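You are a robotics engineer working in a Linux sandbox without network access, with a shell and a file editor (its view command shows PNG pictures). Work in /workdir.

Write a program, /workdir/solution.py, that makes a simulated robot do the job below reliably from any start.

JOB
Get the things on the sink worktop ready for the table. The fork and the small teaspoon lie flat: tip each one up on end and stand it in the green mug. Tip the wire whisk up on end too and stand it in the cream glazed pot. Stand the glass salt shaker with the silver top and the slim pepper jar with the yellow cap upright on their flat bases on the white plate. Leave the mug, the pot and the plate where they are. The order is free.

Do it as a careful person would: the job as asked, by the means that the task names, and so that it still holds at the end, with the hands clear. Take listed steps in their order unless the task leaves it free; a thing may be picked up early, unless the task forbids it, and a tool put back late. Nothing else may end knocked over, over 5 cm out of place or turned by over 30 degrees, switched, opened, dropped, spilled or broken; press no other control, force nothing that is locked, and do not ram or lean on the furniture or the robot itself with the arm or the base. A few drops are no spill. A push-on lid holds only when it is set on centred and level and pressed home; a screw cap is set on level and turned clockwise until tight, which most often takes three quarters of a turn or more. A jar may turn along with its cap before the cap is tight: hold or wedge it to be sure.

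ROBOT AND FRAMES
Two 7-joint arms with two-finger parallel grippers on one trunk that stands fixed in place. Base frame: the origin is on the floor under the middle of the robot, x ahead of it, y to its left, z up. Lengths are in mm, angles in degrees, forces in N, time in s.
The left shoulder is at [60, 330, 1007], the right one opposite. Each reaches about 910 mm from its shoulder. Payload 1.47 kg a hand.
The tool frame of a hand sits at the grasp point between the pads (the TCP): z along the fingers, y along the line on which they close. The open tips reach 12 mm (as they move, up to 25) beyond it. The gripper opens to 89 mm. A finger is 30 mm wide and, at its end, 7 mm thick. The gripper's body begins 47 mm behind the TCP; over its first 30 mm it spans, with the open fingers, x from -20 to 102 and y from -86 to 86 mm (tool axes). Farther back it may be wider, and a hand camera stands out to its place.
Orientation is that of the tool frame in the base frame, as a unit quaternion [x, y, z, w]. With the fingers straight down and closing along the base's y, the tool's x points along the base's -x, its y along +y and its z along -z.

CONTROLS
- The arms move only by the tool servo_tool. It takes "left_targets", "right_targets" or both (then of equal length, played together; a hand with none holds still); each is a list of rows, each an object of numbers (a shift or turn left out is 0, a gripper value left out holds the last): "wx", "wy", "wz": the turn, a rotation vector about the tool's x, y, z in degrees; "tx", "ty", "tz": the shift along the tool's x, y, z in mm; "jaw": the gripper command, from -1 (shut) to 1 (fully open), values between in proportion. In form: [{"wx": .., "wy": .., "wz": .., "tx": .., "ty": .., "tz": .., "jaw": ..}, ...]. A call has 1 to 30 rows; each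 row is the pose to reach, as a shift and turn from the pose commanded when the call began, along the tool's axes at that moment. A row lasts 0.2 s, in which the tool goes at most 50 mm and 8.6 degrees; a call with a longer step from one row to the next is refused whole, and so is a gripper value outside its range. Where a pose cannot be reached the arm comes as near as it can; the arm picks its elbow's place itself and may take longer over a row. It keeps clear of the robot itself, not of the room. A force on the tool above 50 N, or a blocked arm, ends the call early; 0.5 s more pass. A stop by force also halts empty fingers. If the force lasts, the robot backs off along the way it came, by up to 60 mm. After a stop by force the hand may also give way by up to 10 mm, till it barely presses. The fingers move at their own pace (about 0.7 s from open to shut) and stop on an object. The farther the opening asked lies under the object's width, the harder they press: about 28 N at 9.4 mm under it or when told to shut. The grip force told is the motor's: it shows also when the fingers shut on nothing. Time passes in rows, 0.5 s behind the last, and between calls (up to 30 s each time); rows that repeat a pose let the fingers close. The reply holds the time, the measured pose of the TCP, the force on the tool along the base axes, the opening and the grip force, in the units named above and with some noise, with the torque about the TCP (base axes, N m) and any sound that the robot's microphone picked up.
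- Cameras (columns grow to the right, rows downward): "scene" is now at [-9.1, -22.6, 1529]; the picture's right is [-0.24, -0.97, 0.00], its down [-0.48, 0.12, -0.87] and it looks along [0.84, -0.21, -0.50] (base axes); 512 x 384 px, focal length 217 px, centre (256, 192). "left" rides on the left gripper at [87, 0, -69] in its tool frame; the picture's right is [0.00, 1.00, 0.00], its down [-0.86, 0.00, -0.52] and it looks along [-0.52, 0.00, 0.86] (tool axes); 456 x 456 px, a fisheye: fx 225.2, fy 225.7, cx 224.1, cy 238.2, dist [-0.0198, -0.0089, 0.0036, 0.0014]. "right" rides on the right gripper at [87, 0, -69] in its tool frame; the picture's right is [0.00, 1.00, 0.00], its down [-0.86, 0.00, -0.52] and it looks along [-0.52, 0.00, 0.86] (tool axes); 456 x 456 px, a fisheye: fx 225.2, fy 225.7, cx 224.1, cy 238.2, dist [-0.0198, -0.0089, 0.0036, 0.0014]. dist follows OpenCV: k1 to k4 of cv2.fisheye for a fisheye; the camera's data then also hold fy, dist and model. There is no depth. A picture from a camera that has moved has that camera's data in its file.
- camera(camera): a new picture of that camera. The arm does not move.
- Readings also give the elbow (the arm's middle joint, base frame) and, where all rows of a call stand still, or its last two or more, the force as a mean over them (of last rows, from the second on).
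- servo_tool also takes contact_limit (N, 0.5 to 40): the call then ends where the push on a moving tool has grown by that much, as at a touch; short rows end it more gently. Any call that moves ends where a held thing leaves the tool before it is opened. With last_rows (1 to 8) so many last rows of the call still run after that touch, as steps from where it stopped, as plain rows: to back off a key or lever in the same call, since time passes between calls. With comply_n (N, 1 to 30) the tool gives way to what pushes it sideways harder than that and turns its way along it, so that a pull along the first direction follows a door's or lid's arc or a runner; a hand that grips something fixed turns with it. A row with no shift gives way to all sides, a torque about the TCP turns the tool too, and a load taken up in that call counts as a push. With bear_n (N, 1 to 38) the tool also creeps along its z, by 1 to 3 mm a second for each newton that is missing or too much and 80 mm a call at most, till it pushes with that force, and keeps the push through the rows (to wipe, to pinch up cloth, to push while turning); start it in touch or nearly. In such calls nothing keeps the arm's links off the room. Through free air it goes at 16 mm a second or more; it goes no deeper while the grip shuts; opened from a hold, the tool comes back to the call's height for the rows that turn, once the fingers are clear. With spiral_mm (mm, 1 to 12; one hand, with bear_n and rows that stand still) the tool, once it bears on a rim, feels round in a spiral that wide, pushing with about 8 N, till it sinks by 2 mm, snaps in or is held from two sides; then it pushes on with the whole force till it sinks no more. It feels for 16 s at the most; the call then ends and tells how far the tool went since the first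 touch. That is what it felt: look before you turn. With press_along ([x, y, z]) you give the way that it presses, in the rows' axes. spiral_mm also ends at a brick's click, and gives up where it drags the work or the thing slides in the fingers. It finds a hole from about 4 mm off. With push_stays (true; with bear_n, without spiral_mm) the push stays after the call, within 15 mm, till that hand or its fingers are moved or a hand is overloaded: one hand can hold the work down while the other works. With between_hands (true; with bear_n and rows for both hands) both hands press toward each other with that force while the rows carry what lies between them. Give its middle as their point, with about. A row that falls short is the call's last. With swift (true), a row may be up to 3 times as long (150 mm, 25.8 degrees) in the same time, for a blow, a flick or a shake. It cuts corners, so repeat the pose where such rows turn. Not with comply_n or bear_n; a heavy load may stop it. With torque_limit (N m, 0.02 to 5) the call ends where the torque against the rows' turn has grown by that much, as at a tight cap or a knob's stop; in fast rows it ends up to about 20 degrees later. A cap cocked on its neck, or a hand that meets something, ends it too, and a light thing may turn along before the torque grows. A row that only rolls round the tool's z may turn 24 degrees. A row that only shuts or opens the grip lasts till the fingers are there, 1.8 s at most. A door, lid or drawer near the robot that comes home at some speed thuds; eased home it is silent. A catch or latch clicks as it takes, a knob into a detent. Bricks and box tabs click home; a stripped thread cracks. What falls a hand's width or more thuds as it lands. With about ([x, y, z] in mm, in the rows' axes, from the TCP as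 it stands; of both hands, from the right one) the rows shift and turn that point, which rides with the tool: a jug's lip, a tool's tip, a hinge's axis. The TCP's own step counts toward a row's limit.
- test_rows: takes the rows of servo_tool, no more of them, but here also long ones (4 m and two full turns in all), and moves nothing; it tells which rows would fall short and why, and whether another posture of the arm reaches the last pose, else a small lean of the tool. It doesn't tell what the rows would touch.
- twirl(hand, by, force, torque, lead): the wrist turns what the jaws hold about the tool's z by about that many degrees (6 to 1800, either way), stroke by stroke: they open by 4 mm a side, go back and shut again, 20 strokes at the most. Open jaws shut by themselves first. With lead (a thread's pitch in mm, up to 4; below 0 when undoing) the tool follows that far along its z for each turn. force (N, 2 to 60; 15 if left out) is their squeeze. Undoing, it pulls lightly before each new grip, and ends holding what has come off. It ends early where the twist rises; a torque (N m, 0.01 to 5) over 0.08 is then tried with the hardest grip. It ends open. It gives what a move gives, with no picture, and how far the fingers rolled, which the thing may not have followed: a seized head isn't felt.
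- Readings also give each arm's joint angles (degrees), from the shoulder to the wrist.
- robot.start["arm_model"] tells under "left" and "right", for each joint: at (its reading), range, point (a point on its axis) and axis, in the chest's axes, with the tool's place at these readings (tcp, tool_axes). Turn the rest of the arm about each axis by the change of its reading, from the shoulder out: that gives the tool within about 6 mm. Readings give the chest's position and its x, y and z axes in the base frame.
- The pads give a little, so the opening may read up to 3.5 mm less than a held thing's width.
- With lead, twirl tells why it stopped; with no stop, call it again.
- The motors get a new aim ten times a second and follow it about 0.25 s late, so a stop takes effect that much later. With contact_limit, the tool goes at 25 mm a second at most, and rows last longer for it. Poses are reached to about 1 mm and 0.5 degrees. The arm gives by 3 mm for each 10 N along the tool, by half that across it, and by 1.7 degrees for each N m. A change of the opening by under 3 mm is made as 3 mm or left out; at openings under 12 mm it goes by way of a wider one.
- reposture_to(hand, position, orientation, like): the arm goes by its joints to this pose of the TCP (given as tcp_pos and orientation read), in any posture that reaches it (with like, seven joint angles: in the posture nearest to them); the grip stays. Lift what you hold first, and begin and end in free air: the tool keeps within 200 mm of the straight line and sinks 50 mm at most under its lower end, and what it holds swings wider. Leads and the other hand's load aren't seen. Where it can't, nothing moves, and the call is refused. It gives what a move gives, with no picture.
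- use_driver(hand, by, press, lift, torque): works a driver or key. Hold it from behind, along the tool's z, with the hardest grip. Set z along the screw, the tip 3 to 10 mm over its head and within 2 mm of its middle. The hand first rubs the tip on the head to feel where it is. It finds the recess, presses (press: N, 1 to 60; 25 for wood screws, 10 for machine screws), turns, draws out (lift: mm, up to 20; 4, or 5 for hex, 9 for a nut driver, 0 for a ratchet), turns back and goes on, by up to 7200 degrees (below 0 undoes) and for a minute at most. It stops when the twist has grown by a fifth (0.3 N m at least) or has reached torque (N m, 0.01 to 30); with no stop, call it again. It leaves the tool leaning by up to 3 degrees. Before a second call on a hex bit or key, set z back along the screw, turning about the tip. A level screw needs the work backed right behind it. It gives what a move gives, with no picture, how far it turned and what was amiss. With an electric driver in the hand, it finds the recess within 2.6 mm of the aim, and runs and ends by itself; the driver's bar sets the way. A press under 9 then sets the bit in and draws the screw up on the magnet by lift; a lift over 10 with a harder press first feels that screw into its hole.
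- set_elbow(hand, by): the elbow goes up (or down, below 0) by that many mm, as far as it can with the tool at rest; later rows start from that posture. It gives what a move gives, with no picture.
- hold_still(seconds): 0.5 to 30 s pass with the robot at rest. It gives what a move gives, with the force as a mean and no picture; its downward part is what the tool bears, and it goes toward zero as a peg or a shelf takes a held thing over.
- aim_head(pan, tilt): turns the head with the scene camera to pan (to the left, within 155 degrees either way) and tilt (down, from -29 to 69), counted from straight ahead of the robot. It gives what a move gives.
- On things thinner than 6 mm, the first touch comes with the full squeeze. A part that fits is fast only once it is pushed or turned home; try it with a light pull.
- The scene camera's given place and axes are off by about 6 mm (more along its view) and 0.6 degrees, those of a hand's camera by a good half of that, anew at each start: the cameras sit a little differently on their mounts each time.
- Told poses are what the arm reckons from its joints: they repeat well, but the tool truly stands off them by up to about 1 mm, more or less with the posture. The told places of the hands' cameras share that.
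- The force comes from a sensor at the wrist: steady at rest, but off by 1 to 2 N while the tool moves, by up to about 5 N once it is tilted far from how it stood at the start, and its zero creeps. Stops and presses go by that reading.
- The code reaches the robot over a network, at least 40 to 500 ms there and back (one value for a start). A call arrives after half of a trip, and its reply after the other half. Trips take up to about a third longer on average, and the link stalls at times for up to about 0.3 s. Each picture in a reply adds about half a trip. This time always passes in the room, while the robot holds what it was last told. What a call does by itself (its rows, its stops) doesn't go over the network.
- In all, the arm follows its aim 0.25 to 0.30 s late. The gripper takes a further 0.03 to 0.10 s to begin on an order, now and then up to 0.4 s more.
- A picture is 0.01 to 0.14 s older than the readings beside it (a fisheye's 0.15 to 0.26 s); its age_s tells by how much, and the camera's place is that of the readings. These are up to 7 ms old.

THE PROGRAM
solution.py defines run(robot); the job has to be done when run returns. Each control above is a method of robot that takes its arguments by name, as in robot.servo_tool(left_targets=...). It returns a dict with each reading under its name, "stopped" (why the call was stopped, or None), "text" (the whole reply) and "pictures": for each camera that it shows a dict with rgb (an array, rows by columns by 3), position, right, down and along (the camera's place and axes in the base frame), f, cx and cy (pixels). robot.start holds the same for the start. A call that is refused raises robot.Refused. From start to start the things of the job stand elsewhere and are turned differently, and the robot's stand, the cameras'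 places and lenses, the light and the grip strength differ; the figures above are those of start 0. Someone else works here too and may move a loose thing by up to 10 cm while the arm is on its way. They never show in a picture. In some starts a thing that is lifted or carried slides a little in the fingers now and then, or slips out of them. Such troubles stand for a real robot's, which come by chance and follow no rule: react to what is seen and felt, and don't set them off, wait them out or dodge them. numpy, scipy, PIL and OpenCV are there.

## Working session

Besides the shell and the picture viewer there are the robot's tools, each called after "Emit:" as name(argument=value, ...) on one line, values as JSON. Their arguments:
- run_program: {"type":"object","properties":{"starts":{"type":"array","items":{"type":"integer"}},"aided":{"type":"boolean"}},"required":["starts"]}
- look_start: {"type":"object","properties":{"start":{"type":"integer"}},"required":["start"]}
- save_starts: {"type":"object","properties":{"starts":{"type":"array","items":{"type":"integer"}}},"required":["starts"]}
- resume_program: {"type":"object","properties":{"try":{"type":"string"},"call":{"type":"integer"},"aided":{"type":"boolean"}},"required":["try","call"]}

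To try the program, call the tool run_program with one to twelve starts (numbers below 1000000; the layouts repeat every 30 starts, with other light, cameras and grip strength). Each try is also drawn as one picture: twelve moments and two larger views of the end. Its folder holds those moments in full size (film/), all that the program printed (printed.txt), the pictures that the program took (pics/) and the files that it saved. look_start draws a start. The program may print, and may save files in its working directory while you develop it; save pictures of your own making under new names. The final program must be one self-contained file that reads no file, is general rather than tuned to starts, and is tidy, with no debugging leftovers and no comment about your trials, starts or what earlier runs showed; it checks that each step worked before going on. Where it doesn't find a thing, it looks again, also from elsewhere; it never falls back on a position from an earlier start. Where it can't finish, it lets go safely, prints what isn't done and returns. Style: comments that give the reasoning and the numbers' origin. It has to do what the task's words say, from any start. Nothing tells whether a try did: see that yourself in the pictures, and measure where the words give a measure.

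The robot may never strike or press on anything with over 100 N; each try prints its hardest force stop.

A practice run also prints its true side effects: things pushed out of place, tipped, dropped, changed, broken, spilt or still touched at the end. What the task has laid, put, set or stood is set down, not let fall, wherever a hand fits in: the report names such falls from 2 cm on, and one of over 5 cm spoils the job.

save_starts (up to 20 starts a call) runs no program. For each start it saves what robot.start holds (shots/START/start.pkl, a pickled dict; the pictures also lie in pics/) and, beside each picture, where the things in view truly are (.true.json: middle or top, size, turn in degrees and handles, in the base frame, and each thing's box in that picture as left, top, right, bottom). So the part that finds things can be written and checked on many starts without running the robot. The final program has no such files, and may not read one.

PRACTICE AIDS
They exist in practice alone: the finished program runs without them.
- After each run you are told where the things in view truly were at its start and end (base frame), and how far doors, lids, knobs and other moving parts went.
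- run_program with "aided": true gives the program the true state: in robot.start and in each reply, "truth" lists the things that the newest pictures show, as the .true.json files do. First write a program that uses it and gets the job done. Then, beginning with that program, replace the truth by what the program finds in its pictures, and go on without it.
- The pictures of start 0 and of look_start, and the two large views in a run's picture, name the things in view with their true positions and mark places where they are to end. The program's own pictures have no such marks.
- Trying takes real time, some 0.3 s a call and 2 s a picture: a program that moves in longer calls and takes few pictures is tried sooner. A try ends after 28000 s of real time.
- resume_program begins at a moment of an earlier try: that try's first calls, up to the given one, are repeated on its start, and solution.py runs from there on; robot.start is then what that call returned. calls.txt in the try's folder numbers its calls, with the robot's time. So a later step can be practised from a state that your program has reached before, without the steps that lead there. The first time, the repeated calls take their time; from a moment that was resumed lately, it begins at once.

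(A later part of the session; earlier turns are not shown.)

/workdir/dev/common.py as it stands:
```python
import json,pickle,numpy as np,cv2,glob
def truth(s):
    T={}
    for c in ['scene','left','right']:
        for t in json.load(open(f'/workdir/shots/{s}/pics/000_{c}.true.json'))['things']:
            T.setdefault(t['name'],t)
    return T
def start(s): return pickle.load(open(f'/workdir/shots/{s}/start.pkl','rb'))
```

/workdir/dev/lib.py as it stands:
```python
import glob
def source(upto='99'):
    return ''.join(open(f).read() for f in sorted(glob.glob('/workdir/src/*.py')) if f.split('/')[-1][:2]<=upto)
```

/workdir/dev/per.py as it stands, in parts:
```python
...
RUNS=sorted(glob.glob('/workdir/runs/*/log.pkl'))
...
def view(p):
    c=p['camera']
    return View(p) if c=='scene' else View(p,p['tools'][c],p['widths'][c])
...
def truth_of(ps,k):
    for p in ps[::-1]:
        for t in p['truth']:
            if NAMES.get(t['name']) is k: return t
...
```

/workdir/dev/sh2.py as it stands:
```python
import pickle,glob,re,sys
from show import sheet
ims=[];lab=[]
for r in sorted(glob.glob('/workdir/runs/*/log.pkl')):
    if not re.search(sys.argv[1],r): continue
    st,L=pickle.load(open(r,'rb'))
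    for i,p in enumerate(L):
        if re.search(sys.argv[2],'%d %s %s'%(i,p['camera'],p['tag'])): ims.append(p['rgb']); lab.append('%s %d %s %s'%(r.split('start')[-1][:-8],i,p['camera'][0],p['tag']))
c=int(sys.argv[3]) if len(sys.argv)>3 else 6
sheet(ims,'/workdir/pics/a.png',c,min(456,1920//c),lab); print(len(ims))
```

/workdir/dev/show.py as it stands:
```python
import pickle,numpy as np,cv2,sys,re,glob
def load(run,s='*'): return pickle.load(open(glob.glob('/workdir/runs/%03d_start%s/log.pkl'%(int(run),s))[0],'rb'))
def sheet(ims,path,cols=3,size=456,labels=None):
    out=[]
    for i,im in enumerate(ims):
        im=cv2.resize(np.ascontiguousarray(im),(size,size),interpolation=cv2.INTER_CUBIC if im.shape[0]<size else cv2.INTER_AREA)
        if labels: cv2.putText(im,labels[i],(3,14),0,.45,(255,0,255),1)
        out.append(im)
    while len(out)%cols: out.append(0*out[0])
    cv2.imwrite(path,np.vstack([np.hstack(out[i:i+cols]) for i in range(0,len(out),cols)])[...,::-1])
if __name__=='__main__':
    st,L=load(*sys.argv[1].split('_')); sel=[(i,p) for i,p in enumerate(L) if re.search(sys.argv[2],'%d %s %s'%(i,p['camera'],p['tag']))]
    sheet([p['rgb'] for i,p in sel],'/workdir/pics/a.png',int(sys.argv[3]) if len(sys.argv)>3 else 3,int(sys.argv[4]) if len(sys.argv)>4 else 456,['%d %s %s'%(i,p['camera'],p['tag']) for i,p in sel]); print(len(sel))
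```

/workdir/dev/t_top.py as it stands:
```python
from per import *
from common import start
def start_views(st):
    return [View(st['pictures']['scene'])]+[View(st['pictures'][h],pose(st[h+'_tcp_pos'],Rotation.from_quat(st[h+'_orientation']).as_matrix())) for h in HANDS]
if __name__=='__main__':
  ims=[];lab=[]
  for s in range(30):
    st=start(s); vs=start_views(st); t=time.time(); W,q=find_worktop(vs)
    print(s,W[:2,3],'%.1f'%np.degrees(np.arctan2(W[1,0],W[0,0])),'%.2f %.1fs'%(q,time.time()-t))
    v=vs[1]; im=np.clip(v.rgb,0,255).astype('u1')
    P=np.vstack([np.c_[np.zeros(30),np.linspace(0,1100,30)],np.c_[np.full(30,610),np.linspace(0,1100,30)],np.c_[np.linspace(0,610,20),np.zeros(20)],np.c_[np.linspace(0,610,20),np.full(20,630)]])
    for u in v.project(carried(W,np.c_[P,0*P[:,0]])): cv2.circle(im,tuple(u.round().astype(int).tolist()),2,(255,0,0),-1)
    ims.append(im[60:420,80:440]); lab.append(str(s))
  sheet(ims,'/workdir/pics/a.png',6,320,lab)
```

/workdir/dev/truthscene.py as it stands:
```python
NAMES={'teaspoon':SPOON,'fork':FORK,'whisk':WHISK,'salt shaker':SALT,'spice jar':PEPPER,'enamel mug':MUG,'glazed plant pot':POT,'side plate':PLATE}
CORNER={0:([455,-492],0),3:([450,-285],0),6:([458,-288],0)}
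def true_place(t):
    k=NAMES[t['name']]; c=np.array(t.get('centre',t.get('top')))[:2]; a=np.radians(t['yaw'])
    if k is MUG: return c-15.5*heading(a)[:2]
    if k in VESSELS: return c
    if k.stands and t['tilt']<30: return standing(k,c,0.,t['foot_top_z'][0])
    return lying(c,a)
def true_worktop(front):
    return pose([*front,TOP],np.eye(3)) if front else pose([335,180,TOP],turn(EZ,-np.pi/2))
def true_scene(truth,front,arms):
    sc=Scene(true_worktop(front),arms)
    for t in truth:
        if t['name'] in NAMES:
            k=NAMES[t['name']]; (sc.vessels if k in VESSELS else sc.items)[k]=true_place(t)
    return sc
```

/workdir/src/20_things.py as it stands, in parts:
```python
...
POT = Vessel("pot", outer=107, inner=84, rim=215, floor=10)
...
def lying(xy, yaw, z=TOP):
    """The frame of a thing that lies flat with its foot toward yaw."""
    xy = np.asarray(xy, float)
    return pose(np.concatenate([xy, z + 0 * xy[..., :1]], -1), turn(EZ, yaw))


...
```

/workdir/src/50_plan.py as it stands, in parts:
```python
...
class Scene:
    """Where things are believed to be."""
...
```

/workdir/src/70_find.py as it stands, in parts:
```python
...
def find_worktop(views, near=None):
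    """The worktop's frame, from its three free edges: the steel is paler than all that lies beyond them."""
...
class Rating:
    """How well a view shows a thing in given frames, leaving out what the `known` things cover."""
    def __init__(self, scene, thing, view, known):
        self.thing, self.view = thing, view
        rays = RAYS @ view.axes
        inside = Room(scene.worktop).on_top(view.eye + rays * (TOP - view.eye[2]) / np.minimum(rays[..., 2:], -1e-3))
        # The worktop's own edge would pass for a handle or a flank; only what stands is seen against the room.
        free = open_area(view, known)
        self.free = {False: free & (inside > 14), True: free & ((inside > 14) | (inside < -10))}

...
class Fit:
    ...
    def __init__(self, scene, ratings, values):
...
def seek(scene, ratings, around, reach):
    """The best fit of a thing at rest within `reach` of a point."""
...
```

```bash
cd /workdir; tail -22 runs/018_start97/printed.txt | cut -c1-260; echo; tail -7 runs/018_start108/printed.txt | cut -c1-260; cd dev; python3 sh2.py '018_start(97|108)' '(shut|above|check) pepper' 4
```

```text
  placed? ([837.0, -183.0, 1042.0], 75, -39.0)
== salt shaker right  t 282.1 at [ 405.  -157.   954.9] up [  0.   0. 100.] tool z [  -0.   -0. -100.]
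  shut 37.7 20.9 planned centre in tool [[ 2.   0.  22.5]]
  spy shut centre in tool [ 0.7 -0.4 22.5] tilt 0 yaw -40.0 [910.0, 998.0] w 37.7 F [ 0.3  0.5 -0.1]
  carried None 3.8 s; w 37.7 max rise 20.0
  spy above centre in tool [ 0.1 -0.  22.8] tilt 1 yaw -66.0 [958.0, 1046.0] w 37.7 F [ 0.1  0.3 -1.2]
  lowered stopped in row 8 (right hand): the force on the tool changed by as much as was asked; the commanded pose now lies on the row's line, as far along as the tool got [-0.1  0.3  0.3] [ 0.5  0.8 -0.2]
  placed? ([621.0, -236.0, 960.0], 0, -66.0)
== pepper jar right  t 325.2 at [ 456.5 -405.   961. ] up [  0.  -0. 100.] tool z [ 26.2 -22.  -94. ]
  shut 42.7 20.4 planned centre in tool [[ 4.1  0.  20.9]]
  spy shut centre in tool [ 5.2  0.2 21.1] tilt 0 yaw -79.0 [910.0, 1010.0] w 42.7 F [0.8 0.1 0. ]
  carried None 2.9 s; w 40.3 max rise 20.0
  spy above centre in tool [-0.3 -5.3 53.3] tilt 8 yaw -44.0 [928.0, 1035.0] w 40.3 F [-0.3 -0.5  2.1]
  lowered stopped in row 2 (right hand): the force on the tool changed by as much as was asked; the commanded pose now lies on the row's line, as far along as the tool got [ 0.1 -0.3 32.7] [ 0.5 -0.2  2.8]
  placed? ([503.0, -273.0, 932.0], 90, -62.0)
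SETBACK not placed
  TOPPLED {'name': 'spice jar', 'centre': [503.0, -273.0, 932.0], 'size': [43.0, 43.0, 100.0], 'yaw': -62.0, 'tilt': 90, 'foot_top_z': [903.0, 961.0]}
  TOPPLED {'name': 'spice jar', 'centre': [503.0, -273.0, 932.0], 'size': [43.0, 43.0, 100.0], 'yaw': -62.0, 'tilt': 90, 'foot_top_z': [903.0, 961.0]}
SETBACK the pepper jar is not to be seen
  TOPPLED {'name': 'spice jar', 'centre': [503.0, -273.0, 932.0], 'size': [43.0, 43.0, 100.0], 'yaw': -62.0, 'tilt': 90, 'foot_top_z': [903.0, 961.0]}
  TOPPLED {'name': 'spice jar', 'centre': [503.0, -273.0, 932.0], 'size': [43.0, 43.0, 100.0], 'yaw': -62.0, 'tilt': 90, 'foot_top_z': [903.0, 961.0]}
SETBACK the pepper jar is not to be seen

== pepper jar right  t 259.9 at [359.5 -94.  961. ] up [ -0.   0. 100.] tool z [  -0.    0. -100.]
  shut 42.7 20.2 planned centre in tool [[ 0.  -0.  21.7]]
  spy shut centre in tool [ 0.1 -0.5 22.5] tilt 0 yaw -174.0 [910.0, 1010.0] w 42.7 F [-0.1  0.   0.2]
  carried None 3.3 s; w 38.4 max rise 20.0
  spy above centre in tool [-21.1  -1.   51.5] tilt 8 yaw 156.0 [926.0, 1032.0] w 38.4 F [-0.5  0.4 -0.8]
  lowered stopped in row 2 (right hand): the force on the tool changed by as much as was asked; the commanded pose now lies on the row's line, as far along as the tool got [ 0.4 -0.2 29.6] [ 0.6 -0.2  0.1]
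  placed? ([540.0, -189.0, 968.0], 8, 156.0)
8
```

View /workdir/pics/a.png

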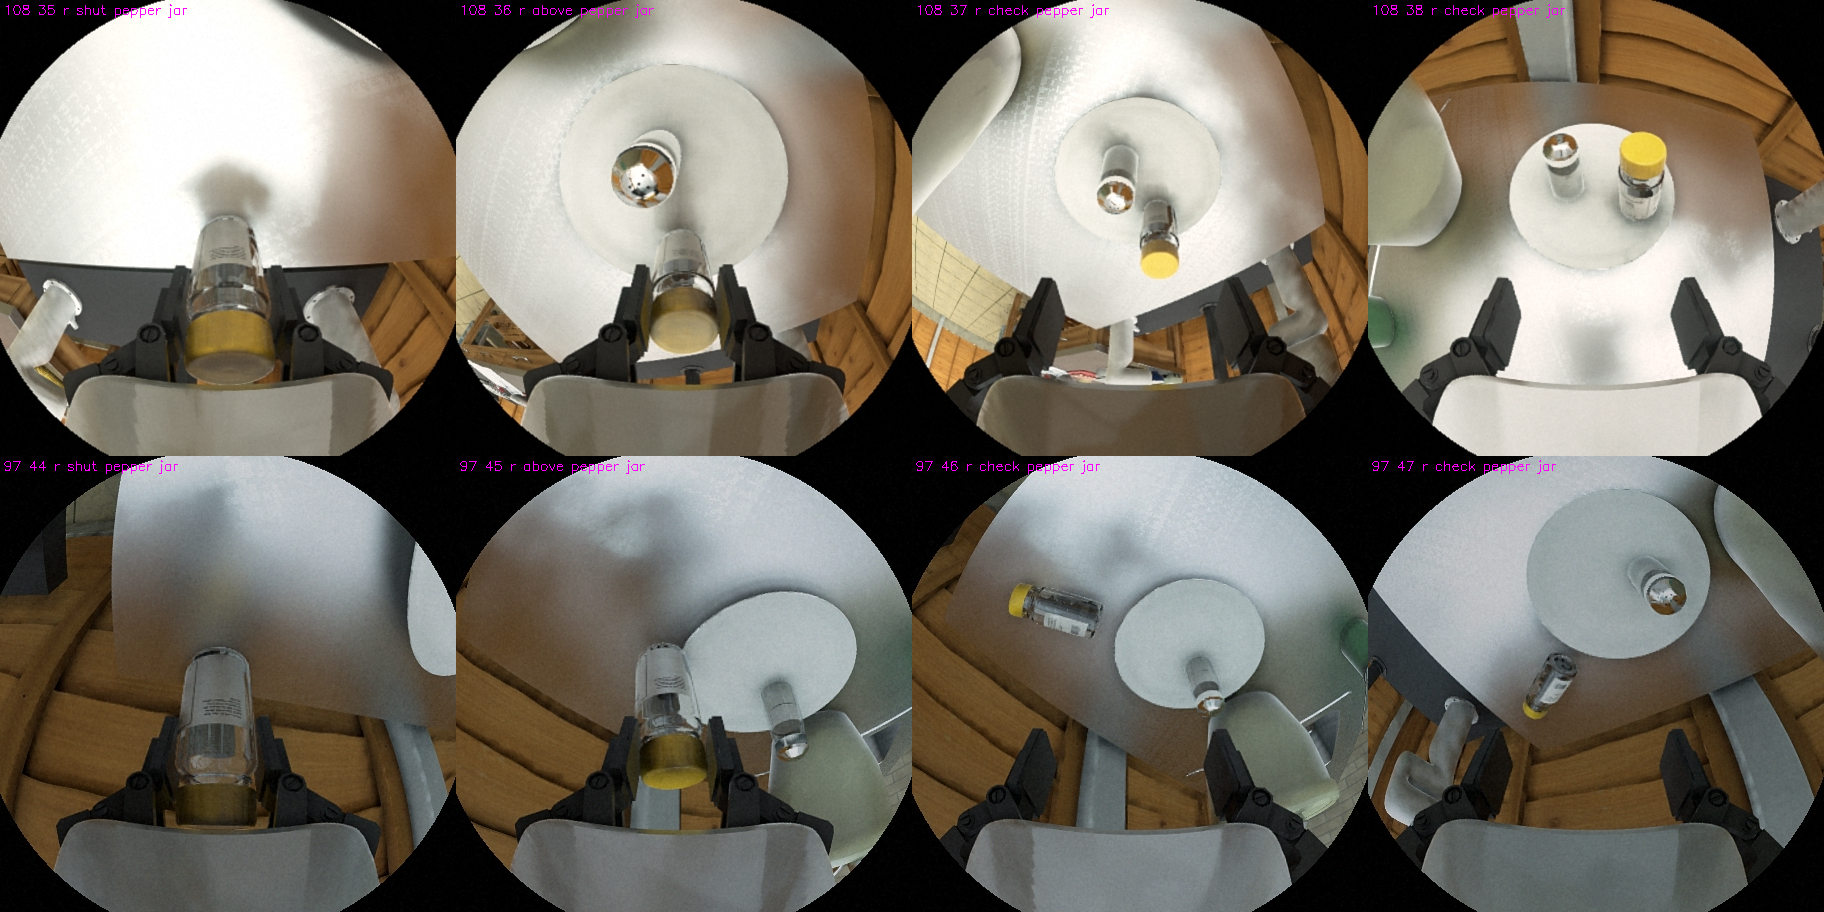

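```bash
cd /workdir/dev; cat > t_pot.py <<'EOF'
from per import *
from t_top import start_views
import per
g=Fit.__init__.__globals__
rows=[]
for r in RUNS:
    if '009' in r: continue
    st,L=pickle.load(open(r,'rb')); W,q=find_worktop(start_views(st)); sc=Scene(W,{})
    row=[q]
    for tag,n in (('survey',4),('check whisk',1)):
        ps=[p for p in L if p['tag']==tag][:n]
        if not ps: row+=[np.nan]*6; continue
        vs=[view(p) for p in ps]; xy=true_place(truth_of(ps,POT))
        for fine in (2.,3.,4.):
            g['FINE']=fine
            row+=[seek(sc,[Rating(sc,POT,v,{}) for v in vs],xy,2000).quality, seek(sc,[Rating(sc,POT,v,{POT:lying(xy,0.)}) for v in vs],xy,2000).quality]
    print(r[14:-8].ljust(13),np.array(row))
EOF
python3 t_pot.py & (cat > t_wq.py <<'EOF'
from per import *
from t_top import start_views
from common import start
print(np.array([find_worktop(start_views(start(s)))[1] for s in range(30)]))
EOF
python3 t_wq.py); wait
```

```text
[0.45 0.41 0.49 0.46 0.45 0.46 0.52 0.39 0.33 0.45 0.5  0.49 0.49 0.43 0.5  0.44 0.44 0.46 0.49 0.45 0.46 0.49 0.48 0.44 0.45 0.5  0.46 0.48 0.42
 0.47]
013_start0    [0.45 0.28 0.02 0.33 0.03 0.33 0.05 0.26 0.03 0.3  0.03 0.33 0.04]
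013_start13   [0.43 0.1  0.   0.13 0.   0.17 0.01 0.28 0.03 0.3  0.03 0.33 0.04]
013_start4    [0.45 0.15 0.01 0.25 0.02 0.25 0.02 0.27 0.01 0.31 0.02 0.35 0.02]
017_start4    [0.45 0.14 0.01 0.22 0.02 0.24 0.02 0.25 0.01 0.3  0.02 0.34 0.02]
018_start103  [ 0.49  0.1   0.03  0.11  0.04  0.16  0.05  0.23 -0.    0.27  0.    0.3   0.02]
018_start108  [0.45 0.17 0.   0.21 0.01 0.25 0.02 0.26 0.03 0.3  0.03 0.3  0.04]
018_start116  [0.46 0.09 0.04 0.13 0.04 0.12 0.04 0.09 0.03 0.13 0.03 0.18 0.04]
018_start119  [0.5  0.19 0.06 0.23 0.06 0.28 0.06 0.17 0.04 0.19 0.04 0.25 0.05]
018_start96   [0.49 0.2  0.01 0.27 0.02 0.33 0.03 0.2  0.03 0.22 0.04 0.3  0.05]
018_start97   [0.46 0.15 0.   0.23 0.   0.26 0.   0.24 0.01 0.3  0.02 0.33 0.03]
```

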